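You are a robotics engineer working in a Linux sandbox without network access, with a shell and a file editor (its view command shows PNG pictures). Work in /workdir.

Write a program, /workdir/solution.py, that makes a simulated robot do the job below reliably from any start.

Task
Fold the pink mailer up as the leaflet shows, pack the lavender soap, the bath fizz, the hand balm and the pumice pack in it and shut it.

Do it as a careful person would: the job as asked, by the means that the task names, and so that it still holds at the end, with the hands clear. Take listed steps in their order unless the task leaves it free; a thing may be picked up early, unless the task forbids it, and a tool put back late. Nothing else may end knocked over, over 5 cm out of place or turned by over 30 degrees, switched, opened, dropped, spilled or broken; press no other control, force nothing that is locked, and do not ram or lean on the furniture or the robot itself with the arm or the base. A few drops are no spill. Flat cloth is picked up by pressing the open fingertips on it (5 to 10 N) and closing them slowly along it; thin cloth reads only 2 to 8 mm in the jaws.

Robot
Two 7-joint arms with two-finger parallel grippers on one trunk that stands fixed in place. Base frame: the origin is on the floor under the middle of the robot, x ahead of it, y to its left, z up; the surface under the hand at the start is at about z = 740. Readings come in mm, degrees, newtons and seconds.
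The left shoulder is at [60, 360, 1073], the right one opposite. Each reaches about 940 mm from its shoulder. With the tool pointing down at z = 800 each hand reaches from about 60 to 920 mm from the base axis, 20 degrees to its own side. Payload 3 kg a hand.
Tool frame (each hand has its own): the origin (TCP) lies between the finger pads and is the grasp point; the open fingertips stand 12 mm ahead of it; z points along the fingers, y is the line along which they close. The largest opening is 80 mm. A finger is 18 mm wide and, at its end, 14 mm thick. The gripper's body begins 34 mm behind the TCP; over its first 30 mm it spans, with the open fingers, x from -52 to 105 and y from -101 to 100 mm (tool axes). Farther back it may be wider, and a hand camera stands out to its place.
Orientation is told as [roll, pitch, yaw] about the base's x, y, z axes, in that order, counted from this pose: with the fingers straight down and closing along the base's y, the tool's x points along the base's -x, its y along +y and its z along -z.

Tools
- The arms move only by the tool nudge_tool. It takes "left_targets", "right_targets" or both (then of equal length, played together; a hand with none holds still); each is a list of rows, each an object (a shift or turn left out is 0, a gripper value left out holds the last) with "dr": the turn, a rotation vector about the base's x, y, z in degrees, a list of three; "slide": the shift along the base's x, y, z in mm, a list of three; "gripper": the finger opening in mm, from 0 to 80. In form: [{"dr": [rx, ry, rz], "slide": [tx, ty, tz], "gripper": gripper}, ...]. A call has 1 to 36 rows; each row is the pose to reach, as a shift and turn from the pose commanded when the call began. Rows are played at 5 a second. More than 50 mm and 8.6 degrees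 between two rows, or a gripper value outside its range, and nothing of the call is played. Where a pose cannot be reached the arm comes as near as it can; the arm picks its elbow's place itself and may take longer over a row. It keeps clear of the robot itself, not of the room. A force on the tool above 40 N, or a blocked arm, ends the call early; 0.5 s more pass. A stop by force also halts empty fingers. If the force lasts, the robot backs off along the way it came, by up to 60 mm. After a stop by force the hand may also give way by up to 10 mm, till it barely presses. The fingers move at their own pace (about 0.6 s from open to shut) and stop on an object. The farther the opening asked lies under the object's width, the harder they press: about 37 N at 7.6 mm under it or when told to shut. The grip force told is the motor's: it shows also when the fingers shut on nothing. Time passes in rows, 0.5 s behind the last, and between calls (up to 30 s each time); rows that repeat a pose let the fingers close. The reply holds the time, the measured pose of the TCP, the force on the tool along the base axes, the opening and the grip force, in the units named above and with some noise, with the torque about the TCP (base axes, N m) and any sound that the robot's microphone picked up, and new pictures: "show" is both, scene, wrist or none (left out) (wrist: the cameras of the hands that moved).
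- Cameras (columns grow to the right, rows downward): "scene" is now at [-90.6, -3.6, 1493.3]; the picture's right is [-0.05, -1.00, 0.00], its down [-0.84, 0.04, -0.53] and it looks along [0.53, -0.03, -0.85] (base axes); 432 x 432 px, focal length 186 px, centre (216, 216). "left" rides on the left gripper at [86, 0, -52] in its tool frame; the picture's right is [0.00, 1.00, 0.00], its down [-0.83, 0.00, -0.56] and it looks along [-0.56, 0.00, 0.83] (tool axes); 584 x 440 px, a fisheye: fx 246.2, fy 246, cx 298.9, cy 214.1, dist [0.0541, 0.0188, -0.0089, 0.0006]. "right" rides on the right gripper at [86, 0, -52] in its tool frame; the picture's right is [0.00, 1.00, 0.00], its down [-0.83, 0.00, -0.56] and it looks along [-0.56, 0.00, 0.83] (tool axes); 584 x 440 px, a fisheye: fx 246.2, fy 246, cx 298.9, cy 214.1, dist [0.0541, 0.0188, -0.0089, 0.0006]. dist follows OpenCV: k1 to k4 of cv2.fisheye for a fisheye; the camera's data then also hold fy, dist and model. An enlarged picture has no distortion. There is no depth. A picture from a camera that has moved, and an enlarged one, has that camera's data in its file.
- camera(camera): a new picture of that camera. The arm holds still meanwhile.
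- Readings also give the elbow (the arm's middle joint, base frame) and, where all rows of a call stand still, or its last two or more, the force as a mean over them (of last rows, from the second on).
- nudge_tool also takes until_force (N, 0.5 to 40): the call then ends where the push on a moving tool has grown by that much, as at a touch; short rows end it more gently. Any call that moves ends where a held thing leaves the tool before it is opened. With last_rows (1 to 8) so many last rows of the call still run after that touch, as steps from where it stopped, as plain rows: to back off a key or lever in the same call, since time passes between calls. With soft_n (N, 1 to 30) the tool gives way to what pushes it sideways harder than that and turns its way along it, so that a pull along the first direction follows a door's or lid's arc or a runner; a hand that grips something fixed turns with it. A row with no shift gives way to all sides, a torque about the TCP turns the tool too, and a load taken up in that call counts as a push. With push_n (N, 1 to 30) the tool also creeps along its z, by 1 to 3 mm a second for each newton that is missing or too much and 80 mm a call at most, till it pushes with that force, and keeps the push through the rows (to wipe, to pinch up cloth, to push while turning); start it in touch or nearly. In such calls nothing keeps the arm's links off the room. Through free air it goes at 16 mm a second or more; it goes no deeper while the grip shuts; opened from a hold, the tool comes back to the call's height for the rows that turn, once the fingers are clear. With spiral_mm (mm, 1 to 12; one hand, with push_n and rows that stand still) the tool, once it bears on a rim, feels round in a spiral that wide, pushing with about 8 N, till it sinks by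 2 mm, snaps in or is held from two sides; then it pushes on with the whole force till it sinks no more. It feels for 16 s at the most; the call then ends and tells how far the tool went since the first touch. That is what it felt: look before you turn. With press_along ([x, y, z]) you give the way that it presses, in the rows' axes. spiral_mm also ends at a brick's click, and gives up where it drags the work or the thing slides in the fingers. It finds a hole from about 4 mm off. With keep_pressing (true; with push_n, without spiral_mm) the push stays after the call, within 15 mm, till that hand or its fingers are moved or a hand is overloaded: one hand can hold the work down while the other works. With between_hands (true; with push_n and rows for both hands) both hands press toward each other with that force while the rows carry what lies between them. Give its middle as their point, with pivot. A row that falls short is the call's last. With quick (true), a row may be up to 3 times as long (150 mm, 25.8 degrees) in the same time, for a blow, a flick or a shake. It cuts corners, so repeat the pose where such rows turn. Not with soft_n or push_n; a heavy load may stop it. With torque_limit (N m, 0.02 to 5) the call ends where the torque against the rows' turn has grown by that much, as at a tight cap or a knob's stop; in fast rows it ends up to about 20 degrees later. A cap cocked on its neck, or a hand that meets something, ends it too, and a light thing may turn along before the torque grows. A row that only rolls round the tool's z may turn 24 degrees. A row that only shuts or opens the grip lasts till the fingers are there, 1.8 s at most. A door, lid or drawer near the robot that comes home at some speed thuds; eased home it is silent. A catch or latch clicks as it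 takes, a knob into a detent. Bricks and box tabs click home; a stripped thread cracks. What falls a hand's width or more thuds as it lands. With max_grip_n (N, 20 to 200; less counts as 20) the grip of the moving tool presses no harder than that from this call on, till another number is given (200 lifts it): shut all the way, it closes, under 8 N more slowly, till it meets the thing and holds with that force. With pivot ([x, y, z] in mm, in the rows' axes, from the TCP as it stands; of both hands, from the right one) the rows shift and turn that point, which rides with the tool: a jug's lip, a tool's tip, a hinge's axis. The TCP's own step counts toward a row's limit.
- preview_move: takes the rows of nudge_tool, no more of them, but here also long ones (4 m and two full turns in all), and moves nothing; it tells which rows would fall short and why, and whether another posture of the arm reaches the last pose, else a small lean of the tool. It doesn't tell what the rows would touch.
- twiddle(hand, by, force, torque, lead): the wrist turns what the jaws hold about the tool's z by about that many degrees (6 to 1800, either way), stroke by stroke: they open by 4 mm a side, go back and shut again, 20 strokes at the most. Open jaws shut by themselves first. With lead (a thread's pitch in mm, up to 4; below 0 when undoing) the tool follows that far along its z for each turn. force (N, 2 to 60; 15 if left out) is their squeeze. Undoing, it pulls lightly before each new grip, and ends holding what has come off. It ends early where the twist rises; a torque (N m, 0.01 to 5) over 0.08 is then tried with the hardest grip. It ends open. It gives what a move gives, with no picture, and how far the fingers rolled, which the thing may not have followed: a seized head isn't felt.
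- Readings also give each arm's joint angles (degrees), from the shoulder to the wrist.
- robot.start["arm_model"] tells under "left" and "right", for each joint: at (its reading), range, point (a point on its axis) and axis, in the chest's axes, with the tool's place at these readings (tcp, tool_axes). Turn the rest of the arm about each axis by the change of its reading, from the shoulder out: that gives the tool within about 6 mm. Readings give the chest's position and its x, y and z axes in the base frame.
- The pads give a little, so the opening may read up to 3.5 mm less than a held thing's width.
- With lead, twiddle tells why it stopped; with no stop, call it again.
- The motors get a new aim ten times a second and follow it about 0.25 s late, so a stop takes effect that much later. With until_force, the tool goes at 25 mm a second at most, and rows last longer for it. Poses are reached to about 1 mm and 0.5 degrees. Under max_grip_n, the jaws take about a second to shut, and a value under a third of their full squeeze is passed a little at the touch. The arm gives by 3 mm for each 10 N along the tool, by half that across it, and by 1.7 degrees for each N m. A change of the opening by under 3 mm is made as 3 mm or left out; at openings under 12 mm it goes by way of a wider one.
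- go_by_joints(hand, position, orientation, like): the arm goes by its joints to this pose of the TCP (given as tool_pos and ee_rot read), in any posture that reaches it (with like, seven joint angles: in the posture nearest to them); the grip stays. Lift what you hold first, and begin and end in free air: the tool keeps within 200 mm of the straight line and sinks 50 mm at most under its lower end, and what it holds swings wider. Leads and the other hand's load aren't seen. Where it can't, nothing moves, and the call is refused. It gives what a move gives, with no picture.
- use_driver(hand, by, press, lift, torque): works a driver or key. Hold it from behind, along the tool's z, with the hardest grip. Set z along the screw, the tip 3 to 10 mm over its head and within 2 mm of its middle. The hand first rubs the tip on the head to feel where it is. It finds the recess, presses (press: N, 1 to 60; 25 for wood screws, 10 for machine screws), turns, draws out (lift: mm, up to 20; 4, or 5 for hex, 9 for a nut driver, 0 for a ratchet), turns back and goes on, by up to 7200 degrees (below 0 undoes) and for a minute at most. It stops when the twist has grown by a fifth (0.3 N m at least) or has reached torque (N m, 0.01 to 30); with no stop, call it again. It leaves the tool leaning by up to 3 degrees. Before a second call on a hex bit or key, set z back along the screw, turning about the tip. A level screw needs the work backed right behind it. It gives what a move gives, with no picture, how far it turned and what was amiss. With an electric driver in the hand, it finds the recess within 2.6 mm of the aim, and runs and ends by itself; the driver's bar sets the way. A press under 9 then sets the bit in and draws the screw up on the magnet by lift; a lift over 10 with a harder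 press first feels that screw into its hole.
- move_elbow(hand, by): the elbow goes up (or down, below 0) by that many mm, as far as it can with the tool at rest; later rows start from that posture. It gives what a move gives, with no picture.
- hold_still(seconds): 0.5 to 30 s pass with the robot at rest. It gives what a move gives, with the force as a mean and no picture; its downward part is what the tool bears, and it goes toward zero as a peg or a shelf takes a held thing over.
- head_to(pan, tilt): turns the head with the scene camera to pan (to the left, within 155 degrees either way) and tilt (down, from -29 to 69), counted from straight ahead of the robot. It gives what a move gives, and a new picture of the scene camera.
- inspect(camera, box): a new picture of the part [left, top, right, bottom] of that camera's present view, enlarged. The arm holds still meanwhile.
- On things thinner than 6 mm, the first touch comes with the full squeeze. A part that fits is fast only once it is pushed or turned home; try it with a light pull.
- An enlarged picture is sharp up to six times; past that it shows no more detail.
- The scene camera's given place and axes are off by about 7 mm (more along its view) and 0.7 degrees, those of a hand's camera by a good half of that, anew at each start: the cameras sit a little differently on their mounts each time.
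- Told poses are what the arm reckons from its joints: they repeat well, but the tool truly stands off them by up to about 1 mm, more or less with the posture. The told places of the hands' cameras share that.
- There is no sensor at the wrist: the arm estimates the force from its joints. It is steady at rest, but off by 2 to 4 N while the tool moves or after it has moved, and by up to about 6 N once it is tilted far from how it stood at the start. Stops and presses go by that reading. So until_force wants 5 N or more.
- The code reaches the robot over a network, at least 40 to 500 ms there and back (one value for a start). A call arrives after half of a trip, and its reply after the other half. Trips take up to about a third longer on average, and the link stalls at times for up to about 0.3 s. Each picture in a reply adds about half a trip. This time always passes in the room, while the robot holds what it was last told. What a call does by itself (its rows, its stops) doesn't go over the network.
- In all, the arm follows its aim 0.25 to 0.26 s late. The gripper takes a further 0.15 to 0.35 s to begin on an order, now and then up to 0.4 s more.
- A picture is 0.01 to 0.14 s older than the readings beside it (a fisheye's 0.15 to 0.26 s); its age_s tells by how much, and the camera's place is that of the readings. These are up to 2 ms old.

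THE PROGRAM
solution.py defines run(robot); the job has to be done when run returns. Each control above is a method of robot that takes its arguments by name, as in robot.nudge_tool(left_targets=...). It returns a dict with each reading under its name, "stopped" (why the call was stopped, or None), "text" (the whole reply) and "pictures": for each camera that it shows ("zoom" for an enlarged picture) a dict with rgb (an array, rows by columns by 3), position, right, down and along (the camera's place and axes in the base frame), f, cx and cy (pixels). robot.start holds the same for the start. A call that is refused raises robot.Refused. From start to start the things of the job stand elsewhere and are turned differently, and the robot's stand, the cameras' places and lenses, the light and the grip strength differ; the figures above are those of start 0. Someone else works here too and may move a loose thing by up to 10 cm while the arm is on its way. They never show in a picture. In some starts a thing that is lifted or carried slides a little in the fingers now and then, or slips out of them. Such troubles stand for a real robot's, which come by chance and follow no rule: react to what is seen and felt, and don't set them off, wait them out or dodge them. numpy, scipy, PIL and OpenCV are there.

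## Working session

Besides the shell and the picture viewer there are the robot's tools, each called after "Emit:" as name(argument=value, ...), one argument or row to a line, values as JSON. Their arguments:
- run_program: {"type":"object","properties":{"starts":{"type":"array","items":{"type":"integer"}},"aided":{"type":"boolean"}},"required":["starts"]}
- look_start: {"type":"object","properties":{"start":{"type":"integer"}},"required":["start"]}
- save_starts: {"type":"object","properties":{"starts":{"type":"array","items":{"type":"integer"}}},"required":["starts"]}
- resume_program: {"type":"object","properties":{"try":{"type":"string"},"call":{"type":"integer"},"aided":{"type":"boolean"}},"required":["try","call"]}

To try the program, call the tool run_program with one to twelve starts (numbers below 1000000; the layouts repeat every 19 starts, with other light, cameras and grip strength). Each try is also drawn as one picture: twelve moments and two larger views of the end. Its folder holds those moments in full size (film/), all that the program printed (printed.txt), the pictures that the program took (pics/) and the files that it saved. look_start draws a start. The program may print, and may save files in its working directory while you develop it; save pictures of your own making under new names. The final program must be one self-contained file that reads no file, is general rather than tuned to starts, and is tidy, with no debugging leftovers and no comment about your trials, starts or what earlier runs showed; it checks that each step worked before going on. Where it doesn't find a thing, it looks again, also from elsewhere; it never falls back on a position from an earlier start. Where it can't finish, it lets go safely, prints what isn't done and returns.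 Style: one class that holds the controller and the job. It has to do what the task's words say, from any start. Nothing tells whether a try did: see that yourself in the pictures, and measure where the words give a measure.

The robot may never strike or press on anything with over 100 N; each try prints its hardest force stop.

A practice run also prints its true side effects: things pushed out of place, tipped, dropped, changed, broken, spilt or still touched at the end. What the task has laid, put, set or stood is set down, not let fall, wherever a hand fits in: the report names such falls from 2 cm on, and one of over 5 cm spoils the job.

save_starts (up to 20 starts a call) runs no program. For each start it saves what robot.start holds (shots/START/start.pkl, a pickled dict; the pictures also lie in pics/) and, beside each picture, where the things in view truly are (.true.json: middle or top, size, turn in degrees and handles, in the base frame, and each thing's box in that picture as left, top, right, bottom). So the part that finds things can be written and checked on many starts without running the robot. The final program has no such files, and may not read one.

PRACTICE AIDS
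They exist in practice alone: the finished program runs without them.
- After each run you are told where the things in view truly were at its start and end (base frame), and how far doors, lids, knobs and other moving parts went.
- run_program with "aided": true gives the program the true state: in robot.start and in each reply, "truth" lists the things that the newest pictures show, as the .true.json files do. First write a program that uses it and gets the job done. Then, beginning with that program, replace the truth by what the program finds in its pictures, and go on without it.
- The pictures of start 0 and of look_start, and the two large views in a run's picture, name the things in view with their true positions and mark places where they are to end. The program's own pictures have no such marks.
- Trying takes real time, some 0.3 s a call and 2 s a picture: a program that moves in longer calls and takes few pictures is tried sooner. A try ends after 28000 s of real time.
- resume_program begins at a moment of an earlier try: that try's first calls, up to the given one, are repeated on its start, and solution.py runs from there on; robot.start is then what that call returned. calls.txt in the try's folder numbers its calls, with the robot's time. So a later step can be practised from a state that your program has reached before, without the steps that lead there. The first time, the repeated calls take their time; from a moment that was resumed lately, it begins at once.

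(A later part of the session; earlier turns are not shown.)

```bash
cd /workdir; awk '/== 3 /,/== 4 /' runs/075_start10/log.txt | cut -c1-220 | head -70; echo ------; awk '/== 3 /,/== 4 /' runs/069_start0/log.txt | cut -c1-220 | head -50
```

```text
== 3 raise the front and back walls call 67 t=89
 68 t93 get_under_front:938 R[-10 170 184.7] F[-0 1 -1] w79.9 L[-28 -137 168.9] F[-1 -4 -1] w0.0 box[1 2 1 0]  
# f06 get_under_front:939 ok=1 seen 0.86 n602 cpu0.2 at[425 76 -178] err[-0.5 1.4 0.2] 
 72 t95 get_under_front:945 R[-10 70 13.9] F[-1 1 1] w79.9 box[0 1 1 0]  
 73 t98 get_under_front:946 R[-10 71 7.2] F[1 0 1] w79.9 box[0 2 1 0]  TOUCH
 74 t98 get_under_front:947 R[-10 70 6.9] F[-2 2 19] w79.9 box[0 1 1 0]  
 75 t102 prise_base:924 L[-28 -132 7.9] F[-2 -3 -1] w0.0 box[0 1 1 0]  
 76 t104 prise_base:925 L[-28 -132 0.5] F[-1 -2 1] w0.0 box[0 2 1 0]  TOUCH
 77 t105 prise_base:926 L[-28 -132 1.9] F[-2 -1 1] w0.0 box[0 2 1 0]  
 78 t107 prise_base:927 L[-27 -118 0.4] F[-3 -2 1] w0.0 box[1 4 1 0]  
 79 t114 prise_base:928 L[-28 -40 107.4] F[-1 -2 -1] w0.0 box[1 4 1 0]  
 80 t115 prise_base:928 L[-27 -33 110.3] F[-2 0 -0] w0.0 box[1 4 1 0]  
 81 t118 prise_base:929 L[-28 -162 62.5] F[-0 -2 -0] w0.0 box[1 4 1 0]  
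 82 t122 get_under_front:950 L[-27 -89 22.3] F[-3 -1 -1] w0.0 box[2 -2 1 0]  
 83 t126 get_under_front:952 L[-28 -80 39.8] F[0 -2 -2] w0.0 box[2 -2 1 0]  
 84 t129 get_under_front:953 R[-9 2 59.7] F[-1 0 0] w79.9 box[2 -2 1 0]  
 85 t132 get_under_front:955 R[-9 4 6.9] F[-2 0 15] w79.9 L[-28 -90 25.9] F[-1 -2 0] w0.0 box[2 -5 0 0]  
 86 t137 pin_front:961 L[-28 -23 28.3] F[-2 -2 -1] w0.0 box[2 -3 0 0]  
 87 t140 pin_front:962 L[-28 -23 8.2] F[-2 1 7] w0.0 box[2 -3 0 0]  
!! FAILED raise the front and back walls RuntimeError('the front wall did not come up')
 88 t141 let_go:446 L[-27 -23 8.3] F[-1 -1 1] w16.1 box[2 -3 0 0]  
 89 t143 let_go:447 L[-28 -57 49.4] F[-1 -1 -2] w16.1 box[2 -3 0 0]  
  elbow left [-6 34 10 147 -84 -32 -1] None ['left hand out of reach, approached as far as the arm can: row 1']
 91 t147 let_go:449 L[-28 -81 238.1] F[-1 -1 -1] w16.1 q3=86 box[2 -3 0 0]  
 92 t148 home:424 L[-28 -81 238.3] F[-1 -1 -1] w16.1 q3=86 box[2 -3 0 0]  NOTE left hand out of reach, approached as far as the arm can: row 1 (row 1: joint 5, 6 at its end (1 is at the shoulder); short by 17.0 mm and 8.
    q [-70 28 86 134 -163 -33 92] [52 34 1 124 91 13 -122]
  tidied left [4 -29 0 153 0 56 5]
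 94 t153 let_go:446 R[-9 6 6.8] F[-1 2 14] w79.9 box[2 -3 0 0]  
 95 t155 let_go:447 R[-13 31 50.2] F[1 -1 -1] w79.9 box[2 -2 0 0]  
 96 t156 let_go:449 R[-13 56 240.3] F[0 -1 -1] w79.9 box[2 -2 0 0]  
 97 t159 home:424 R[-12 400 279.4] F[-2 -1 -0] w79.9 box[2 -2 0 0]  
# f07 insist:1284 ok=1 seen 0.91 n567 cpu0.7 at[426 73 -178] err[-0.7 1.3 0.1] fr=1/0(0.9) ba=0/?(0.0)
101 t164 get_under_front:938 R[-10 169 184.9] F[0 1 -1] w79.9 L[-28 -138 168.5] F[-1 0 -0] w0.0 box[1 1 0 0]  
# f08 get_under_front:939 ok=1 seen 0.87 n602 cpu0.2 at[427 74 -178] err[-0.5 1.4 0.1] fr=0/0(0.9) ba=0/0(0.0)
105 t166 get_under_front:945 R[-11 70 13.3] F[-1 0 -1] w79.9 box[0 1 0 0]  
106 t168 get_under_front:946 R[-10 70 7.2] F[0 -1 2] w79.9 box[0 1 0 0]  TOUCH
107 t169 get_under_front:947 R[-10 69 6.9] F[-3 1 19] w80.1 box[0 1 1 0]  
108 t172 prise_base:924 L[-28 -132 7.5] F[-1 -1 1] w0.0 box[0 1 1 0]  
109 t174 prise_base:925 L[-28 -132 0.4] F[-2 0 -0] w0.0 box[0 1 1 0]  TOUCH
110 t175 prise_base:926 L[-28 -132 1.5] F[-2 -0 -2] w0.0 box[0 1 1 0]  
111 t177 prise_base:927 L[-28 -119 0.3] F[-3 -1 -1] w0.0 box[1 4 1 0]  
112 t185 prise_base:928 L[-27 -39 106.5] F[-0 -2 -0] w0.0 box[1 5 1 0]  
113 t186 prise_base:928 L[-28 -32 110.1] F[-1 -1 -1] w0.0 box[1 5 1 0]  
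114 t188 prise_base:929 L[-27 -162 62.4] F[0 -1 -0] w0.0 box[1 4 1 0]  
115 t192 get_under_front:950 L[-28 -87 22.1] F[-1 -3 0] w0.0 box[2 -2 1 0]  
116 t196 get_under_front:952 L[-28 -79 40.4] F[-1 0 -1] w0.0 box[2 -3 1 0]  
117 t199 get_under_front:953 R[-10 2 59.1] F[-1 1 -0] w79.9 box[2 -3 1 0]  
118 t203 get_under_front:955 R[-10 4 7.0] F[-3 1 14] w80.1 L[-28 -89 26.2] F[-1 -1 -0] w0.0 box[2 -6 0 0]  
119 t208 pin_front:961 L[-28 -22 28.2] F[-1 0 1] w0.0 box[2 -4 0 0]  
120 t210 pin_front:962 L[-28 -23 8.2] F[-3 -1 5] w0.0 box[2 -4 0 0]  
!! FAILED raise the front and back walls RuntimeError('the front wall did not come up')
121 t212 let_go:446 L[-28 -23 8.4] F[-2 -2 -1] w16.1 box[2 -4 0 0]  
122 t214 let_go:447 L[-28 -56 49.3] F[-1 -0 -1] w16.1 box[2 -4 0 0]  
  elbow left [-5 34 10 146 -84 -33 -0] None ['left hand out of reach, approached as far as the arm can: row 1']
124 t218 let_go:449 L[-27 -80 238.5] F[-1 -1 -0] w16.1 q3=85 box[2 -4 0 0]  
125 t219 home:424 L[-27 -80 238.6] F[-2 -1 -0] w16.1 q3=85 box[2 -4 0 0]  NOTE left hand out of reach, approached as far as the arm can: row 1 (row 1: joint 5, 6 at its end (1 is at the shoulder); short by 16.0 mm and 8.
    q [-68 28 85 134 -163 -33 93] [61 34 -9 124 94 18 -122]
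  tidied left [4 -29 0 154 0 55 5]
127 t224 let_go:446 R[-9 6 7.1] F[-3 -2 13] w80.1 box[2 -4 0 0]  
128 t226 let_go:447 R[-12 31 49.8] F[1 -1 -2] w79.9 box[2 -3 1 0]  
129 t228 let_go:449 R[-13 56 240.4] F[0 -2 -2] w79.9 box[2 -3 1 0]  
130 t230 home:424 R[-13 397 279.4] F[-1 -2 -2] w79.9 box[2 -3 1 0]  
# f09 insist:1284 ok=1 seen 0.91 n569 cpu0.7 at[428 72 -178] err[-0.6 1.0 0.0] fr=0/0(0.9) ba=0/?(0.0)
134 t235 get_under_front:938 R[-10 171 184.4] F[0 1 -1] w79.9 L[-29 -137 167.5] F[-1 -1 -1] w0.0 box[1 1 1 0]  
# f10 get_under_front:939 ok=1 seen 0.88 n602 cpu0.2 at[429 72 -178] err[-0.5 1.6 0.0] fr=0/0(0.9) ba=0/0(0.0)
138 t237 get_under_front:945 R[-9 70 13.2] F[1 -1 -1] w79.9 box[0 2 1 0]  
139 t240 get_under_front:946 R[-9 70 7.1] F[0 -0 -1] w79.9 box[0 2 1 0]  TOUCH
140 t240 get_under_front:947 R[-9 70 6.8] F[-3 1 17] w79.9 box[0 2 1 0]  
141 t244 prise_base:924 L[-28 -133 8.7] F[-1 -0 -0] w0.0 box[0 2 1 0]  
142 t246 prise_base:925 L[-28 -132 0.4] F[-2 -1 -0] w0.0 box[0 2 1 0]  TOUCH
------
== 3 raise the front and back walls call 74 t=100
 75 t104 prise_front:884 R[-11 189 169.8] F[-0 1 -0] w80 L[-28 -137 168.4] F[-2 -0 -0] w0 box[-1 1 1 -0]  
# f06 prise_front:885 ok=1 seen 0.90 n602 cpu0.2 at[540 68 179] err[1.3 1.2 -0.1] 
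 79 t109 prise_front:888 R[-11 70 13.9] F[-0 1 0] w80 L[-28 -132 8.1] F[-1 -2 0] w0 box[-1 1 1 -0]  
 80 t111 prise_front:890 L[-28 -132 0.5] F[-2 -1 0] w0 box[-1 1 1 -0]  TOUCH
 81 t112 prise_front:891 L[-28 -132 1.9] F[-2 -2 -1] w0 box[-1 1 1 -0]  
 82 t114 prise_front:892 R[-10 71 7.1] F[1 1 1] w80 box[-1 1 1 -0]  TOUCH
 83 t115 prise_front:893 R[-10 70 6.7] F[-4 3 16] w80 box[-1 1 1 -0]  
 84 t117 prise_front:894 L[-28 -121 0.5] F[-2 -7 -2] w0 box[-1 1 1 -0]  
 85 t125 prise_front:895 L[-28 -40 107.7] F[-1 -1 1] w0 box[0 23 42 0] ba=52 fr=5 ou+=3 
 86 t126 prise_front:895 L[-28 -33 110.8] F[0 -2 1] w0 box[0 25 43 -0] ba=55 fr=5 ou+=3 
 87 t128 prise_front:896 L[-28 -162 63.0] F[-1 2 0] w0 box[0 5 18 -0] ba=20 ou+=3 
 88 t132 prise_front:898 L[-28 -88 22.5] F[-1 0 -1] w0 box[-0 0 20 -0] ba=22 ou+=3 
 89 t135 prise_front:899 L[-28 -29 103.6] F[1 1 -1] w0 box[0 20 44 -0] ba=56 ou+=3 
 90 t137 prise_front:900 L[-28 -79 40.5] F[-1 1 -1] w0 box[-0 2 24 -0] ba=26 
 91 t140 prise_front:901 R[-10 3 59.7] F[1 1 -1] w80 box[-1 3 24 -0] ba=26 
 92 t145 prise_front:903 R[-9 1 8.6] F[-2 -2 20] w80 L[-28 -90 25.4] F[-1 -1 -3] w0 box[-0 -3 3 -0] fr=45 ba=18 
 93 t148 pin_front:917 L[-27 -24 30.5] F[2 -2 3] w0 box[1 2 0 -0] fr=135 ba=15 
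 94 t150 pin_front:918 L[-27 -22 27.7] F[-0 -2 4] w0 box[1 5 0 -1] fr=136 ba=16 fe+=-4 fe-=-4 TOUCH
 95 t151 pin_front:920 L[-27 -22 23.0] F[-1 0 17] w0 box[1 5 0 -1] fr=141 ba=16 fe+=-13 fe-=-13 
 96 t154 pin_front:921 R[-10 200 129.4] F[1 1 0] w80 box[1 5 0 -1] fr=142 fe+=-12 ba=17 fe-=-12 
 97 t156 raise_back:936 R[-15 246 43.9] F[-0 2 -1] w0 box[1 3 0 -1] fr=142 fe+=-12 ba=19 fe-=-12 
 98 t159 raise_back:937 R[-15 127 178.2] F[1 4 -1] w0 box[1 3 0 -1] fr=142 fe+=-12 li=9 ba=63 fe-=-12 
 99 t162 raise_back:938 R[-15 63 54.0] F[-5 5 21] w0 box[1 3 0 -1] fr=142 ba=90 li=32 fe+=-12 
100 t164 raise_back:939 R[-15 26 37.1] F[-1 10 1] w0 box[1 3 0 -1] ba=133 fr=142 li=-12 fe+=-12 
101 t166 raise_back:940 R[-14 24 35.1] F[-2 6 6] w0 box[2 3 0 -1] ba=136 fr=139 li=-17 fe+=-8 TOUCH
102 t168 raise_back:941 R[-14 21 31.2] F[-3 1 20] w0 box[2 3 0 -1] ba=141 fr=139 li=-26 fe+=-7 be+=-7 be-=-7 
104 t177 raise_back:943 R[-15 227 113.7] F[1 0 -1] w0 box[2 5 0 -1] fr=138 fe+=-6 ba=82 fe-=-6 
105 t180 raise_walls:950 L[-1 -216 166.9] F[-1 0 -2] w0 box[1 21 1 -2] ba=81 fr=85 
106 t183 home:414 L[-116 -282 277.7] F[-2 -0 -2] w0 R[-102 378 278.9] F[1 -0 0] w0 box[1 6 1 -2] fr=85 
  tidied left [5 -29 0 153 -0 55 5]
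# f07 raise_walls:954 ok=1 seen 0.87 n504 cpu0.7 at[542 40 181] err[1.4 1.4 0.1] fr=84/85(0.6) ba=79/?(0.8) li=-0/-2(0.2)
== 4 turn the mailer round call 110 t=186
```

```bash
cd /workdir; for r in runs/075_start*; do echo "#### $r"; grep -n -A1 NOTE $r/log.txt | grep -v '^--' | grep -v "heard: click$" | grep -B0 -A1 'NOTE' | cut -c1-330 | grep -v '^--' | head -12; done
```

```text
#### runs/075_start10
85: 92 t148 home:424 L[-28 -81 238.3] F[-1 -1 -1] w16.1 q3=86 box[2 -3 0 0]  NOTE left hand out of reach, approached as far as the arm can: row 1 (row 1: joint 5, 6 at its end (1 is at the shoulder); short by 17.0 mm and 8.0 degrees)
86-    q [-70 28 86 134 -163 -33 92] [52 34 1 124 91 13 -122]
116:125 t219 home:424 L[-27 -80 238.6] F[-2 -1 -0] w16.1 q3=85 box[2 -4 0 0]  NOTE left hand out of reach, approached as far as the arm can: row 1 (row 1: joint 5, 6 at its end (1 is at the shoulder); short by 16.0 mm and 8.0 degrees)
117-    q [-68 28 85 134 -163 -33 93] [61 34 -9 124 94 18 -122]
#### runs/075_start11
159:176 t369 prise_base:925 R[-28 -131 0.6] F[2 -0 2] w0.0 box[0 1 1 -0]  NOTE stopped in row 8 (right hand): the force on the tool passed its limit at 40 N (the readings are from after the stop); the commanded pose is now the measured one
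160-    q [70 33 -24 131 100 28 -130] [28 21 -0 156 7 3 23]
#### runs/075_start12
76: 84 t126 pin_front:961 L[-27 -29 33.1] F[3 2 3] w0.0 box[1 -2 0 0]  NOTE the left forearm leant on something, up to 15 N | stopped in row 20 (right hand): the arm was blocked (forearm on the other arm); the commanded pose is now the measured one
77-    q [-40 48 58 151 10 -4 -97] [54 36 -4 121 88 15 -116]
79: 85 t127 let_go:446 L[-27 -30 33.0] F[3 2 3] w16.1 box[1 -2 0 0]  NOTE the left forearm leant on something, up to 5 N
80-    q [-40 48 58 151 10 -4 -97] [54 36 -4 121 88 15 -116]
81: 86 t129 let_go:447 L[-27 -64 75.8] F[1 3 1] w16.1 box[1 -2 0 0]  NOTE the left forearm leant on something, up to 5 N
82-    q [-54 41 67 155 10 3 -96] [54 36 -4 121 88 15 -116]
#### runs/075_start13
#### runs/075_start15
#### runs/075_start16
159:176 t315 prise_base:925 L[-28 -132 0.4] F[1 0 1] w0.0 box[-1 0 0 -0]  NOTE stopped in row 8 (left hand): the force on the tool passed its limit at 40 N (the readings are from after the stop); the commanded pose is now the measured one
160-    q [30 22 -2 154 9 4 19] [92 42 -46 133 106 41 -125]
#### runs/075_start17
85: 93 t182 pin_front:961 R[-28 -38 38.3] F[2 -0 1] w0.0 box[1 -3 0 0]  NOTE stopped in row 17 (left hand): the arm was blocked (hand on something outside); the commanded pose is now the measured one
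86-    q [87 46 -41 121 100 38 -116] [-40 48 60 151 17 -6 -100]
#### runs/075_start18
123:133 t221 home:424 R[-27 -81 239.2] F[-4 -0 0] w15.9 q3=85 box[1 -4 0 0]  NOTE right hand out of reach, approached as far as the arm can: row 1 (row 1: joint 5, 6 at its end (1 is at the shoulder); short by 16.0 mm and 8.0 degrees)
124-    q [76 37 -24 124 98 26 -120] [-69 28 85 134 -163 -33 93]
#### runs/075_start3
181:197 t412 home:424 L[-73 382 281.0] F[-1 2 3] w80.0 box[1 -0 0 -1]  NOTE the left upper arm leant on something, up to 13 N
182-    q [55 -42 -48 152 -34 64 32] [4 -29 0 154 0 55 5]
#### runs/075_start4
108:119 t204 prise_base:927 L[-28 -121 0.7] F[1 0 1] w9.9 box[0 7 1 -0]  NOTE stopped in row 6 (left hand): the force on the tool passed its limit at 40 N (the readings are from after the stop); the commanded pose is now the measured one
109-    q [30 21 -2 155 9 4 21] [89 40 -43 132 105 38 -125]
#### runs/075_start7
75: 83 t128 prise_base:925 L[-28 -132 0.8] F[1 1 1] w0.0 box[-1 0 1 -0]  NOTE stopped in row 8 (left hand): the force on the tool passed its limit at 40 N (the readings are from after the stop); the commanded pose is now the measured one
76-    q [48 28 -20 143 41 14 -13] [32 35 12 124 79 10 -118]
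86: 93 t165 pin_front:961 L[-27 -22 28.3] F[2 -2 2] w0.0 box[1 -2 0 -0]  NOTE the left forearm leant on something, up to 5 N
87-    q [-38 50 54 145 0 -0 -89] [36 39 12 118 70 8 -106]
120:128 t251 let_go:446 L[-28 -23 8.6] F[1 -2 -0] w15.9 box[2 -4 0 0]  NOTE the left forearm leant on something, up to 6 N
121-    q [-33 51 51 143 1 -2 -90] [44 38 3 117 78 13 -110]
148:159 t326 pin_front:961 L[-29 -26 31.3] F[2 -3 -1] w0.0 box[2 -3 1 -0]  NOTE stopped in row 20 (left hand): the arm was blocked (arm near the other arm); the commanded pose is now the measured one
149-    q [-37 49 55 144 6 1 -93] [54 38 -8 117 84 18 -112]
178:191 t401 pin_front:961 L[-28 -34 37.0] F[2 -2 -0] w0.0 box[1 -4 0 0]  NOTE stopped in row 18 (left hand): the arm was blocked (arm near the other arm); the commanded pose is now the measured one
179-    q [-38 47 56 144 10 2 -97] [64 40 -19 117 89 25 -113]
#### runs/075_start8
107:118 t188 prise_base:927 R[-28 -124 0.6] F[-2 -0 3] w0.0 box[-1 1 1 0]  NOTE stopped in row 5 (right hand): the force on the tool passed its limit at 40 N (the readings are from after the stop); the commanded pose is now the measured one
108-    q [69 34 -26 128 97 29 -127] [31 23 -3 151 11 6 18]
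```

```bash
cd /workdir; cat runs/075_start15/log.txt | cut -c1-220 | awk '/== 0 /,/== 3 /' | grep -v '^ *[0-9]* t[0-9]* \(pick\|set_aside\)' | head -60
```

```text
== 0 find the mailer call 0 t=0
  1 t2 home:424 L[429 329 280.0] F[1 0 -1] w80.1 R[430 -330 279.6] F[2 0 1] w80.1 box[414 93 0 154]  
edge 254.0 leaflet [836 -264 746 158]
  3 t4 take_stock:841 L[430 329 280.1] F[1 1 -1] w80.1 R[430 -330 279.8] F[2 -0 1] w80.1 box[414 93 0 154]  
# f01 take_stock:841 ok=1 seen 0.89 n517 cpu0.2 at[417 94 154] err[3.2 0.5 -0.1] 
  8 t7 home:424 L[93 -217 280.1] F[-1 -1 -1] w80.1 R[-198 375 279.8] F[-2 -1 1] w80.1 box[3 2 0 0]  
  9 t10 take_stock:842 L[92 -217 260.4] F[2 0 0] w80.1 R[-198 376 259.8] F[-0 -0 3] w80.1 box[3 2 0 0]  
# f02 take_stock:843 ok=1 seen 0.83 n633 cpu0.2 at[414 94 154] err[-0.1 0.6 -0.2] 
 13 t15 home:424 L[90 -218 280.4] F[-0 0 -1] w80.1 R[-202 374 279.9] F[-0 -1 0] w80.1 box[-0 1 0 0]  
== 1 put the gifts aside call 13 t=15
 14 t16 find_gifts:701 L[90 -218 280.3] F[-0 0 -1] w80.1 R[-202 374 279.9] F[-0 -0 0] w80.1 box[-0 1 0 0]  
  spot hand balm [588 -98 44] true[589 -96 749 44 0]
  spot bath fizz [484 263 141] true[484 263 749 141 0]
  spot lavender soap [680 301 72] true[679 302 749 72 0]
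  spot pumice pack [571 -264 129] true[569 -265 749 128 0]
  spot hand balm [589 -96 44] true[589 -96 749 44 0]
  spot bath fizz [487 264 141] true[484 263 749 141 0]
  spot lavender soap [680 301 72] true[679 302 749 72 0]
  spot pumice pack [568 -266 128] true[569 -265 749 128 0]
 55 t78 home:424 L[89 -218 279.6] F[-0 -0 0] w61.4 R[-201 374 280.0] F[0 -1 2] w52.5 box[-0 1 0 0]  
# f03 clear_table:808 ok=1 seen 0.89 n519 cpu0.2 at[414 94 154] err[-0.2 0.6 -0.1] 
== 2 lay the card out call 58 t=78
route -1 [414 94 154] [435 82 167] [455 70 180]
 59 t82 lay_out:885 L[142 119 99.6] F[1 -0 -1] w0.0 R[-137 121 99.3] F[-1 -0 2] w0.0 box[-0 1 0 0]  
# f04 lay_out:886 ok=1 seen 0.66 n513 cpu0.2 at[414 94 154] err[-0.2 0.5 -0.2] 
 63 t85 lay_out:888 L[142 119 7.1] F[2 -0 -0] w0.0 R[-137 122 6.9] F[-1 -0 2] w0.0 box[-0 0 0 0]  
 64 t87 lay_out:890 L[142 119 -5.8] F[1 0 1] w0.0 box[-0 0 0 0]  
!! FAILED lay the card out RuntimeError('the table was not felt')
 65 t89 let_go:446 R[-137 122 7.0] F[-1 -0 2] w16.1 box[-0 0 0 0]  
 66 t90 let_go:447 R[-137 122 61.7] F[-1 -0 0] w16.1 box[-0 0 0 0]  
 67 t92 let_go:449 R[-148 144 239.9] F[-1 -2 0] w16.1 box[-0 0 0 0]  
 68 t94 home:424 R[-202 373 280.0] F[-1 -1 1] w16.1 box[-0 0 0 0]  
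 69 t95 let_go:446 L[142 119 -5.7] F[1 0 1] w16.1 box[-0 0 0 0]  
 70 t97 let_go:447 L[142 119 49.3] F[-1 0 -0] w16.1 box[-0 0 0 0]  
 71 t99 let_go:449 L[154 97 239.8] F[0 1 0] w16.1 box[-0 0 0 0]  
 72 t101 home:424 L[90 -219 280.0] F[1 2 -0] w16.1 box[-1 0 0 0]  
# f05 insist:1284 ok=1 seen 0.89 n518 cpu0.1 at[414 94 154] err[-0.6 0.5 -0.2] 
route -1 [414 94 154] [434 82 167] [455 70 180]
 76 t105 lay_out:885 L[143 119 100.5] F[1 -0 -1] w0.0 R[-136 122 99.5] F[-1 0 2] w0.0 box[-1 0 0 0]  
# f06 lay_out:886 ok=1 seen 0.68 n514 cpu0.1 at[414 94 154] err[-0.4 0.5 -0.2] 
 80 t108 lay_out:888 L[143 119 7.0] F[0 -0 2] w0.0 R[-137 122 6.6] F[-0 -1 3] w0.0 box[-1 0 0 0]  
 81 t110 lay_out:890 L[143 119 -6.1] F[-1 0 1] w0.0 box[-1 0 0 0]  
!! FAILED lay the card out RuntimeError('the table was not felt')
 82 t112 let_go:446 R[-137 122 7.2] F[-1 -1 2] w16.1 box[-1 0 0 0]  
 83 t113 let_go:447 R[-137 122 61.9] F[-1 -2 2] w16.1 box[-1 0 0 0]  
 84 t115 let_go:449 R[-148 144 240.4] F[-1 -1 1] w16.1 box[-1 0 0 0]  
 85 t117 home:424 R[-202 373 280.1] F[-0 -2 2] w16.1 box[-1 0 0 0]  
 86 t118 let_go:446 L[143 119 -6.0] F[-1 -1 -0] w16.1 box[-1 0 0 0]  
 87 t120 let_go:447 L[143 119 48.9] F[1 0 -0] w16.1 box[-1 0 0 0]  
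 88 t122 let_go:449 L[154 97 240.6] F[1 -0 -1] w16.1 box[-1 0 0 0]  
 89 t124 home:424 L[90 -220 280.1] F[1 1 -1] w16.1 box[-1 0 0 0]  
# f07 insist:1284 ok=1 seen 0.89 n517 cpu0.1 at[414 94 154] err[-0.6 0.6 -0.2] 
route -1 [414 94 154] [434 82 167] [455 70 180]
 93 t128 lay_out:885 L[143 119 100.3] F[0 -1 -1] w0.0 R[-137 122 99.2] F[-0 -0 2] w0.0 box[-1 1 0 0]  
# f08 lay_out:886 ok=1 seen 0.67 n514 cpu0.2 at[413 94 154] err[-0.5 0.5 -0.2] 
 97 t130 lay_out:888 L[142 120 7.4] F[1 0 0] w0.0 R[-137 122 7.0] F[0 -2 3] w0.0 box[-1 0 0 0]  
 98 t133 lay_out:890 L[143 119 -6.2] F[0 0 0] w0.0 box[-1 0 0 0]  
!! FAILED lay the card out RuntimeError('the table was not felt')
 99 t134 let_go:446 R[-137 122 7.2] F[1 -2 3] w16.1 box[-1 0 0 0]  
100 t136 let_go:447 R[-137 122 61.8] F[-1 -1 1] w16.1 box[-1 0 0 0]  
```

```bash
cd /workdir; for s in 7 12 17; do echo "### 075 $s"; awk '/== 2 /,/FAILED/' runs/075_start$s/log.txt | cut -c1-200 | grep -v lay_out: | head -24; done; echo '### 069 7'; awk '/== 2 /,/== 4/' runs/069_start7/log.txt | cut -c1-220 | grep -v lay_out: | head -34
```

```text
### 075 7
== 2 lay the card out call 58 t=81
route -1 [642 56 116] [563 63 148] [485 70 180]
 71 t109 home:424 L[55 -260 279.9] F[-1 -1 -1] w0.0 R[55 400 279.6] F[-2 -2 -0] w0.0 box[-10 -6 1 -2]  
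== 3 raise the front and back walls call 74 t=109
 75 t114 get_under_front:938 R[-11 170 185.0] F[1 -3 0] w80.0 L[-28 -137 168.4] F[2 -1 2] w0.0 box[-0 1 1 -0]  
# f06 get_under_front:939 ok=1 seen 0.86 n601 cpu0.2 at[496 76 177] err[0.8 0.0 -0.1] 
 79 t118 get_under_front:945 R[-10 70 13.5] F[1 -1 -1] w80.0 box[-1 0 1 -0]  
 80 t120 get_under_front:946 R[-10 70 6.8] F[2 -1 -1] w80.0 box[-1 0 1 -0]  TOUCH
 81 t122 get_under_front:947 R[-10 70 6.4] F[-1 -0 15] w80.0 box[-1 0 1 -0]  
 82 t126 prise_base:924 L[-29 -132 7.3] F[2 1 1] w0.0 box[-1 0 1 -0]  
 83 t128 prise_base:925 L[-28 -132 0.8] F[1 1 1] w0.0 box[-1 0 1 -0]  NOTE stopped in row 8 (left hand): the force on the tool passed its limit at 40 N (the readings are from after the stop); the comm
    q [48 28 -20 143 41 14 -13] [32 35 12 124 79 10 -118]
 84 t129 prise_base:926 L[-28 -132 2.1] F[1 1 1] w0.0 box[-1 0 1 -0]  
 85 t131 prise_base:927 L[-28 -118 0.5] F[1 -1 0] w0.0 box[-1 6 1 -0]  
 86 t139 prise_base:928 L[-28 -40 107.6] F[1 -4 1] w0.0 box[-0 6 1 -0]  
 87 t140 prise_base:928 L[-28 -33 110.9] F[3 -2 1] w0.0 box[-0 6 1 -0]  
 88 t143 prise_base:929 L[-28 -162 62.5] F[0 -2 0] w0.0 box[0 5 1 -0]  
 89 t147 get_under_front:950 L[-28 -87 21.7] F[2 -3 1] w0.0 box[1 -1 1 -0]  
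 90 t151 get_under_front:952 L[-28 -80 40.1] F[2 -1 2] w0.0 box[1 -1 1 -0]  
 91 t154 get_under_front:953 R[-10 3 59.2] F[2 -0 0] w80.0 box[1 -1 1 -0]  
 92 t159 get_under_front:955 R[-9 5 6.6] F[-1 1 11] w80.0 L[-28 -88 26.7] F[3 -0 1] w0.0 box[1 -4 0 -0]  
 93 t165 pin_front:961 L[-27 -22 28.3] F[2 -2 2] w0.0 box[1 -2 0 -0]  NOTE the left forearm leant on something, up to 5 N
    q [-38 50 54 145 0 -0 -89] [36 39 12 118 70 8 -106]
 94 t168 pin_front:962 L[-27 -22 8.7] F[2 -0 11] w0.0 box[1 -2 0 -0]  
### 075 12
== 2 lay the card out call 49 t=55
route -1 [494 -83 107] [474 -6 144] [455 70 180]
 62 t78 home:424 L[25 -260 279.6] F[-1 2 2] w0.0 R[26 400 280.1] F[0 0 -2] w0.0 box[-7 -4 1 -2]  
== 3 raise the front and back walls call 65 t=78
 66 t82 get_under_front:938 R[-11 170 185.2] F[1 3 -1] w79.8 L[-28 -137 168.3] F[2 1 4] w0.0 box[-1 -0 1 -0]  
# f06 get_under_front:939 ok=1 seen 0.87 n602 cpu0.2 at[463 74 178] err[0.5 -0.3 -0.1] 
 70 t85 get_under_front:945 R[-10 70 14.0] F[2 1 -1] w79.8 box[-1 -0 1 -0]  
 71 t87 get_under_front:946 R[-10 70 7.4] F[1 -1 -0] w79.8 box[-1 0 1 -0]  TOUCH
 72 t88 get_under_front:947 R[-10 70 7.1] F[-2 1 16] w79.8 box[-1 -0 1 -0]  
 73 t91 prise_base:924 L[-28 -132 7.8] F[1 0 3] w0.0 box[-1 -1 1 -0]  
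 74 t93 prise_base:925 L[-29 -132 0.3] F[2 3 7] w0.0 box[-1 -0 1 0]  TOUCH
 75 t94 prise_base:926 L[-28 -132 1.4] F[2 2 3] w0.0 box[-1 -0 1 0]  
 76 t96 prise_base:927 L[-27 -119 0.3] F[1 -1 0] w0.0 box[-0 4 1 -0]  
 77 t104 prise_base:928 L[-27 -40 106.6] F[0 -0 0] w0.0 q3=75 box[0 5 1 -0]  
 78 t104 prise_base:928 L[-27 -33 110.2] F[1 1 1] w0.0 q3=76 box[0 5 1 -0]  
 79 t107 prise_base:929 L[-27 -162 62.6] F[2 2 3] w0.0 box[0 5 1 -0]  
 80 t111 get_under_front:950 L[-28 -89 21.7] F[3 2 1] w0.0 box[1 -1 1 0]  
 81 t115 get_under_front:952 L[-27 -80 39.8] F[1 2 2] w0.0 box[1 -1 1 0]  
 82 t118 get_under_front:953 R[-9 2 59.1] F[2 3 -1] w79.8 box[1 -1 1 0]  
 83 t122 get_under_front:955 R[-10 4 7.3] F[-1 3 14] w79.8 L[-27 -89 26.6] F[4 3 4] w0.0 box[1 -4 0 0]  
 84 t126 pin_front:961 L[-27 -29 33.1] F[3 2 3] w0.0 box[1 -2 0 0]  NOTE the left forearm leant on something, up to 15 N | stopped in row 20 (right hand): the arm was blocked (forearm on the other arm
    q [-40 48 58 151 10 -4 -97] [54 36 -4 121 88 15 -116]
!! FAILED raise the front and back walls RuntimeError('stopped in row 20 (right hand): the arm was blocked (forearm on the other arm); the commanded pose is now the measured one')
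### 075 17
== 2 lay the card out call 58 t=90
route 1 [540 59 -73] [504 -5 -36] [469 -70 0]
 71 t124 home:424 L[-38 400 279.6] F[-1 1 -1] w0.0 R[-39 -260 280.2] F[1 -0 0] w0.0 box[2 3 1 -1]  
== 3 raise the front and back walls call 74 t=124
 75 t129 get_under_front:938 L[-9 170 185.0] F[-2 4 0] w80.0 q3=-74 R[-27 -137 168.8] F[2 -1 0] w0.0 box[0 0 1 -0]  
# f06 get_under_front:939 ok=1 seen 0.88 n601 cpu0.2 at[471 -68 -1] err[0.1 -0.3 -0.0] 
 79 t134 get_under_front:945 L[-9 70 13.4] F[-2 2 0] w80.0 box[-0 0 1 0]  
 80 t136 get_under_front:946 L[-9 70 7.7] F[-2 4 0] w80.0 box[0 0 0 0]  TOUCH
 81 t137 get_under_front:947 L[-9 70 7.4] F[-6 5 17] w80.0 box[0 0 1 0]  
 82 t141 prise_base:924 R[-29 -132 7.0] F[2 -1 1] w0.0 box[0 0 1 0]  
 83 t143 prise_base:925 R[-28 -132 0.6] F[1 0 -1] w0.0 box[0 1 1 0]  TOUCH
 84 t144 prise_base:926 R[-28 -132 1.4] F[1 0 -0] w0.0 box[0 1 1 0]  
 85 t147 prise_base:927 R[-28 -119 0.3] F[-0 0 1] w0.0 box[0 3 1 0]  
 86 t156 prise_base:928 R[-29 -41 107.3] F[2 0 -1] w0.0 box[0 4 1 0]  
 87 t157 prise_base:928 R[-29 -34 109.9] F[2 1 -1] w0.0 box[0 4 1 0]  
 88 t160 prise_base:929 R[-29 -163 62.1] F[2 -1 -0] w0.0 box[0 4 1 0]  
 89 t164 get_under_front:950 R[-28 -89 21.4] F[3 -1 1] w0.0 box[1 -1 1 0]  
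 90 t168 get_under_front:952 R[-28 -80 39.7] F[3 -0 -0] w0.0 box[1 -2 1 0]  
 91 t172 get_under_front:953 L[-9 4 59.3] F[-2 2 -0] w80.0 box[1 -1 1 0]  
 92 t176 get_under_front:955 L[-9 5 7.4] F[-5 2 17] w80.0 R[-29 -90 25.9] F[3 0 -2] w0.0 box[1 -5 0 0]  
 93 t182 pin_front:961 R[-28 -38 38.3] F[2 -0 1] w0.0 box[1 -3 0 0]  NOTE stopped in row 17 (left hand): the arm was blocked (hand on something outside); the commanded pose is now the measured one
    q [87 46 -41 121 100 38 -116] [-40 48 60 151 17 -6 -100]
!! FAILED raise the front and back walls RuntimeError('stopped in row 17 (left hand): the arm was blocked (hand on something outside); the commanded pose is now the measured one')
### 069 7
== 2 lay the card out call 58 t=83
route -1 [642 56 116] [563 63 148] [485 70 180]
 71 t112 home:414 L[55 -260 280.0] F[-2 -2 0] w0 R[53 400 279.5] F[-2 -3 -0] w0 box[-11 -7 1 -3]  
  tidied left [5 -29 -0 153 0 55 5]
== 3 raise the front and back walls call 75 t=114
 76 t119 prise_front:884 R[-10 190 169.7] F[2 -1 0] w80 L[-28 -137 168.2] F[2 -2 1] w0 box[-0 1 1 0]  
# f06 prise_front:885 ok=1 seen 0.87 n601 cpu0.2 at[497 77 177] err[0.7 0.1 0.2] 
 80 t124 prise_front:888 R[-9 69 13.2] F[1 -3 -0] w80 L[-28 -132 7.8] F[1 0 1] w0 box[-1 0 1 0]  
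 81 t127 prise_front:890 L[-28 -132 0.6] F[1 1 2] w0 box[-1 0 1 0]  TOUCH
 82 t128 prise_front:891 L[-28 -132 2.1] F[1 1 1] w0 box[-1 0 1 0]  
 83 t130 prise_front:892 R[-9 70 6.8] F[3 -2 0] w80 box[-1 0 1 0]  TOUCH
 84 t131 prise_front:893 R[-9 70 6.4] F[-1 -0 17] w80 box[-1 0 1 0]  
 85 t133 prise_front:894 L[-28 -122 1.0] F[1 -8 3] w0 box[-1 0 1 -0]  
 86 t141 prise_front:895 L[-28 -40 107.6] F[3 -4 1] w0 box[1 22 41 0] ba=52 fr=7 ou+=3 ou-=3 
 87 t142 prise_front:895 L[-29 -33 111.4] F[1 -4 1] w0 box[1 25 43 0] ba=55 fr=7 ou+=3 ou-=3 
 88 t145 prise_front:896 L[-28 -162 62.9] F[2 -2 2] w0 box[1 5 18 0] ba=20 fr=3 ou+=3 ou-=3 
 89 t149 prise_front:898 L[-29 -88 22.5] F[3 -2 0] w0 box[1 -0 19 0] ba=21 fr=3 ou+=3 
 90 t152 prise_front:899 L[-29 -29 103.3] F[3 -4 -0] w0 box[1 20 44 0] ba=56 fr=3 ou+=3 ou-=3 
 91 t154 prise_front:900 L[-28 -80 40.9] F[2 -2 -1] w0 box[1 1 24 0] ba=26 fr=3 ou+=3 
 92 t158 prise_front:901 R[-10 3 59.6] F[1 -1 -1] w80 box[-1 2 23 -0] fr=3 ba=26 
 93 t162 prise_front:903 R[-9 1 8.7] F[-0 -7 20] w80 L[-29 -89 25.8] F[3 -5 -4] w0 box[0 -5 3 0] fr=45 ba=19 
 94 t165 pin_front:917 L[-27 -24 30.1] F[2 -8 7] w0 box[1 1 0 0] fr=136 ba=14 fe+=-3 fe-=-3 
 95 t167 pin_front:918 L[-27 -22 28.7] F[2 -3 8] w0 box[1 4 0 -0] fr=137 ba=16 fe+=-5 fe-=-5 TOUCH
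 96 t169 pin_front:920 L[-27 -22 24.0] F[2 -2 17] w0 box[1 4 0 -0] fr=141 ba=16 fe+=-13 fe-=-13 
 97 t171 pin_front:921 R[-10 200 130.1] F[2 -2 0] w80 box[2 4 0 -0] fr=142 fe+=-12 ba=17 fe-=-12 
 98 t173 raise_back:936 R[-15 244 44.0] F[2 -0 0] w0 box[2 2 0 -0] fr=142 fe+=-12 ba=19 fe-=-12 
 99 t177 raise_back:937 R[-15 127 178.7] F[3 -1 1] w0 box[2 2 0 -0] fr=142 fe+=-12 li=9 ba=63 fe-=-12 
100 t180 raise_back:938 R[-13 63 53.6] F[-1 3 22] w0 box[2 2 0 -0] fr=142 ba=89 li=10 fe+=-12 
101 t183 raise_back:939 R[-14 27 36.7] F[1 7 2] w0 box[2 1 0 -1] ba=131 fr=142 li=-10 fe+=-12 
102 t185 raise_back:940 R[-13 25 35.7] F[2 3 7] w0 box[2 0 0 -1] ba=133 fr=140 li=-13 fe+=-10 TOUCH
103 t186 raise_back:941 R[-13 22 31.8] F[-2 -1 22] w0 box[2 0 0 -1] ba=138 fr=140 li=-23 fe+=-8 be+=-4 be-=-4 
105 t196 raise_back:943 R[-17 224 114.1] F[2 -0 0] w0 box[3 3 0 -0] fr=139 fe+=-7 ba=79 li=-8 fe-=-7 
106 t199 raise_walls:950 L[0 -216 167.1] F[1 -2 0] w0 q3=76 box[2 17 1 -2] li=-8 ba=78 fr=85 
107 t202 home:414 L[-79 -272 279.3] F[0 -1 2] w0 R[-50 384 278.3] F[-1 -3 1] w0 box[2 2 1 -2] fr=85 li=-8 
```

```bash
cd /workdir; cat dev/iksim.py; cat dev/ik3.py; diff <(sed -n '/# The walls/,/def take_front/p' dev/src_069/d_job.py) <(sed -n '/# The walls/,/def take_front/p' src/d_job.py) | grep '^<' | head -70
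```

```text
"""Kinematic mock with a differential IK, to study the elbow."""
import sys,os,pickle,numpy as np,tempfile
from scipy.spatial.transform import Rotation as Rot
ST=pickle.load(open('/workdir/shots/11/start.pkl','rb')); AM=ST['arm_model']; CH=np.array(ST['chest position'])
DOWN=np.diag([-1.,1,-1])
def rod(a,t):
    K=np.array([[0,-a[2],a[1]],[a[2],0,-a[0]],[-a[1],a[0],0]]); return np.eye(3)+np.sin(t)*K+(1-np.cos(t))*K@K
def fk(h,q):
    m=AM[h]; R=np.eye(3); t=np.zeros(3); P=[]; A=[]
    for p,ax,at,a in zip(np.array(m['point']),np.array(m['axis']),m['at'],q):
        ax=ax/np.linalg.norm(ax); P.append(R@p+t+CH); A.append(R@ax); r=rod(ax,np.radians(a-at)); t=t+R@(p-r@p); R=R@r
    x=R@m['tcp']+t+CH; P=np.array(P); A=np.array(A)
    return x,R@np.array(m['tool_axes']).T,np.r_[np.cross(A,x-P).T/1000,A.T],P
RANGE=np.array(AM['left']['range']); OPT=dict(gain=0,ref=None,mode='none')
def ik(h,q,x,R):
    q=np.array(q,float)
    for it in range(4):
        p,Q,J,P=fk(h,q); e=np.r_[(x-p)/1000,Rot.from_matrix(R@Q.T).as_rotvec()]
        Ji=J.T@np.linalg.inv(J@J.T+1e-5*np.eye(6)); d=np.degrees(Ji@e)
        if it==0 and OPT['gain']:
            ref=OPT['ref'] if OPT['ref'] is not None else AM[h]['at']
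            d+=(np.eye(7)-Ji@J)@(np.array(ref)-q)*OPT['gain']
        q=np.clip(q+d,*RANGE.T)
    return q
class Refused(Exception): pass
class Mock:
    Refused=Refused
    def __init__(s,q=None):
        s.r=dict(ST); s.r['stopped']=None; s.r['text']='time'; s.q={}; s.trace=[]; s.t=0
        for h in('left','right'): s.q[h]=np.array(q or [5,-29,0,153,0,55,5.]); s.upd(h)
        s.start=dict(s.r)
    def upd(s,h):
        p,Q,_,P=fk(h,s.q[h]); s.r[h+'_tool_pos']=p.tolist(); s.r[h+'_ee_rot']=Rot.from_matrix(Q@DOWN).as_euler('xyz',degrees=True).tolist(); s.r[h+'_joint angles']=s.q[h].tolist(); s.r[h+'_elbow']=P[3].tolist()
    def nudge_tool(s,**k):
        s.r['stopped']=None; s.r['text']='time'
        for h in('left','right'):
            rows=k.get(h+'_targets')
            if not rows: continue
            p0,Q0,_,_=fk(h,s.q[h]); last=np.zeros(6)
            if k.get('until_force') in(6,14,20):
                rows=rows[:max(1,int(len(rows)*(.5 if k['until_force']==6 else .1)))]; s.r['stopped']=s.r['text']='as was asked'
            for r in rows:
                v=np.r_[r['slide'],r['dr']]
                for u in((v+last)/2,v): s.q[h]=ik(h,s.q[h],p0+u[:3],Rot.from_rotvec(u[3:],degrees=True).as_matrix()@Q0)
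                last=v
                if 'gripper' in r: s.r[h+'_width']=max(r['gripper'],3)
            s.upd(h)
        f=sys._getframe(1)
        while f.f_code.co_name in('send','play','together','move','rise','grip','pinch','stand','touch'): f=f.f_back
        s.trace.append((f.f_code.co_name,f.f_lineno,[h[0] for h in('left','right') if h+'_targets' in k],s.q['left'].copy(),s.q['right'].copy()))
        return dict(s.r)
    def go_by_joints(s,hand,position,orientation,like):
        s.q[hand]=np.array(like,float)
        for _ in range(5): s.q[hand]=ik(hand,s.q[hand],np.array(position),Rot.from_euler('xyz',orientation,degrees=True).as_matrix()@DOWN)
        s.upd(hand); return dict(s.r)
    def move_elbow(s,hand,by):
        x,R,_,P=fk(hand,s.q[hand]); z0=P[3][2]
        for _ in range(300):
            q=s.q[hand]; _,_,J,P=fk(hand,q); n=np.linalg.svd(J)[2][-1]; best=max((ik(hand,q+k*n,x,R) for k in(1,-1)),key=lambda q:fk(hand,q)[3][3][2])
            if fk(hand,best)[3][3][2]<=P[3][2] or P[3][2]>z0+by: break
            s.q[hand]=best
        s.upd(hand); return dict(s.r)
    def __getattr__(s,n): return lambda **k: dict(s.r)
def load():
    G={}; src=''.join(open('/workdir/src/'+f+'.py').read() for f in('a_head','b_move','c_see','d_job')); exec(compile(src,'solution.py','exec'),G); C=G['MailerPacker']
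    def fit(s,*a,**k):
        for k,v in dict(front=85,back=78,tuck=55).items():
            if s.doubt.get(k,0)>20: s.folds[k]=v
        for k in ('wing+','wing-'):
            if k in s.doubt: s.folds[k]=100
        s.doubt={k:min(d,6) for k,d in s.doubt.items()}; return True
    C.fit=fit; C.seen=lambda s,*a:0; return G,C
def I(q): return '['+' '.join('%4.0f'%x for x in q)+']'
if __name__=='__main__':
    G,C=load()
    for gain,ref in((0,None),(.02,None),(.05,None),(.1,None),(.05,[0,0,0,90,0,73,-45])):
        OPT.update(gain=gain,ref=ref); print('gain',gain,ref)
        for place,sign in(((478,-67,-2),1),((437,67,-179),-1),((574,60,-179),-1)):
            m=Mock(); s=C(m); s.place=np.array(place,float); s.mirror(sign)
            try: s.raise_walls()
            except RuntimeError as e: pass
            t=[x for x in m.trace if x[0]=='pin_front'][0]; print('  ',I(t[3]),I(t[4]),' | ',' '.join('%s%.0f'%(h,x[3 if h=='l' else 4][2]) for x in m.trace[-12:] for h in x[2]))
import sys; sys.path.insert(0,'dev')
from iksim import *
G,C=load()
for place,sign in(((478,-67,-2),1),((437,67,-179),-1),((400,67,-179),-1),((574,60,-179),-1)):
    m=Mock(); s=C(m); s.place=np.array(place,float); s.mirror(sign)
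    s.raise_walls(); h=3 if s.holder=='left' else 4
    Q=np.array([t[h] for t in m.trace]); print(place,'holder min',I(Q.min(0)),'max',I(Q.max(0)),'end',I(m.trace[-1][3]),I(m.trace[-1][4]))
m=Mock(); s=C(m); s.place=np.array([470,0,-90.]); s.folds=dict(front=88,back=90,lid=0); s.sharpness=lambda *a:np.zeros(1); s.fold_flaps()
for t in m.trace:
    if t[0]=='bend_tuck': print(I(t[3]))
<     def prise_front(self):
<         """Tips the base up by the card's front edge to get a finger under the front wall, and lays it down again."""
<         self.together({holder: [(self.pressing(190, 170), 80)], worker: [(leaning(-28, -130, 170, 10), 0)]})
<         self.expect('back', 20, 25)
<         self.together({holder: [self.pressing(70, 90), self.pressing(70, 14)],
<                        worker: [flank(-140, 90, 3), flank(-118, 8, 0)]})
<         floor = min(self.touch(worker), 1.8) - .1
<         self.rise(worker, 1.5)
<         self.move(worker, flank(-114, floor + 1, 0), flank(-113, floor, 0), edge(0), edge(0), step=4)
<         self.move(worker, *map(edge, np.r_[0:5.1:.5, 6:28.1:1.5, 31:59:3]), step=8)
<         self.move(worker, *(edge(angle, .4 * (58 - angle)) for angle in range(53, 22, -5)), flank(-150, 70, 30))
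<         self.slip(5)
<         self.move(worker, *map(beneath, range(15, 56, 5)))
<         self.move(worker, *map(beneath, range(50, 19, -5)))
<         self.together({holder: [self.pressing(4, 20), self.pressing(5, -1)],
<                        worker: [self.behind_front(50, 44), self.behind_front(45, 44)]}, step=4)
<     @staticmethod
<     def pressing(y, z):
<         return leaning(-10, y, z, 26, -1, (0, 0, 12))
< 
<     @staticmethod
<     def behind_front(angle, radius=47):
<         return leaning(-28, -51.6 - radius * cos(angle) - HALF * sin(angle), HALF + radius * sin(angle) - HALF * cos(angle), 38)
< 
<         self.move(self.worker, *map(self.behind_front, [*range(45, 136, 10), 139]), step=12)
<         self.move(self.holder, self.pressing(14, 20), self.pressing(60, 100), self.pressing(200, 130))
<         """Lifts the lid from beneath, and folds the back wall far over."""
<             return finger(51.6 + radius * cos(angle) + HALF * sin(angle), HALF + radius * sin(angle) - HALF * cos(angle), tilt)
<         self.expect('back', 50, 45)
<         self.expect('lid', -5, 15)
<         self.move(hand, (finger(300, 138, 30), 0), finger(295, 50, 38), finger(240, 50, 40))
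<         self.move(hand, finger(222, 96, 50), finger(190, 142, 56), finger(160, 170, 60), finger(124, 186, 62), step=15)
<         self.move(hand, finger(100, 112, 52), finger(84, 58, 40), behind(85), step=15)
<         need(self.folds.get('back', 0) < 45, 'the back wall is in the way')
<         self.prise_front()
<         self.pin_front()
<         self.raise_back()
<         self.move(self.worker, *map(self.behind_front, range(140, 69, -10)),
<                   leaning(-28, -110, 100, 20), leaning(0, -210, 170, 10))
<         self.slip(15)
<         self.home()
<         self.look()
<         need(self.folds['front'] > 70 and self.folds['back'] > 65, 'the walls do not stand')
```

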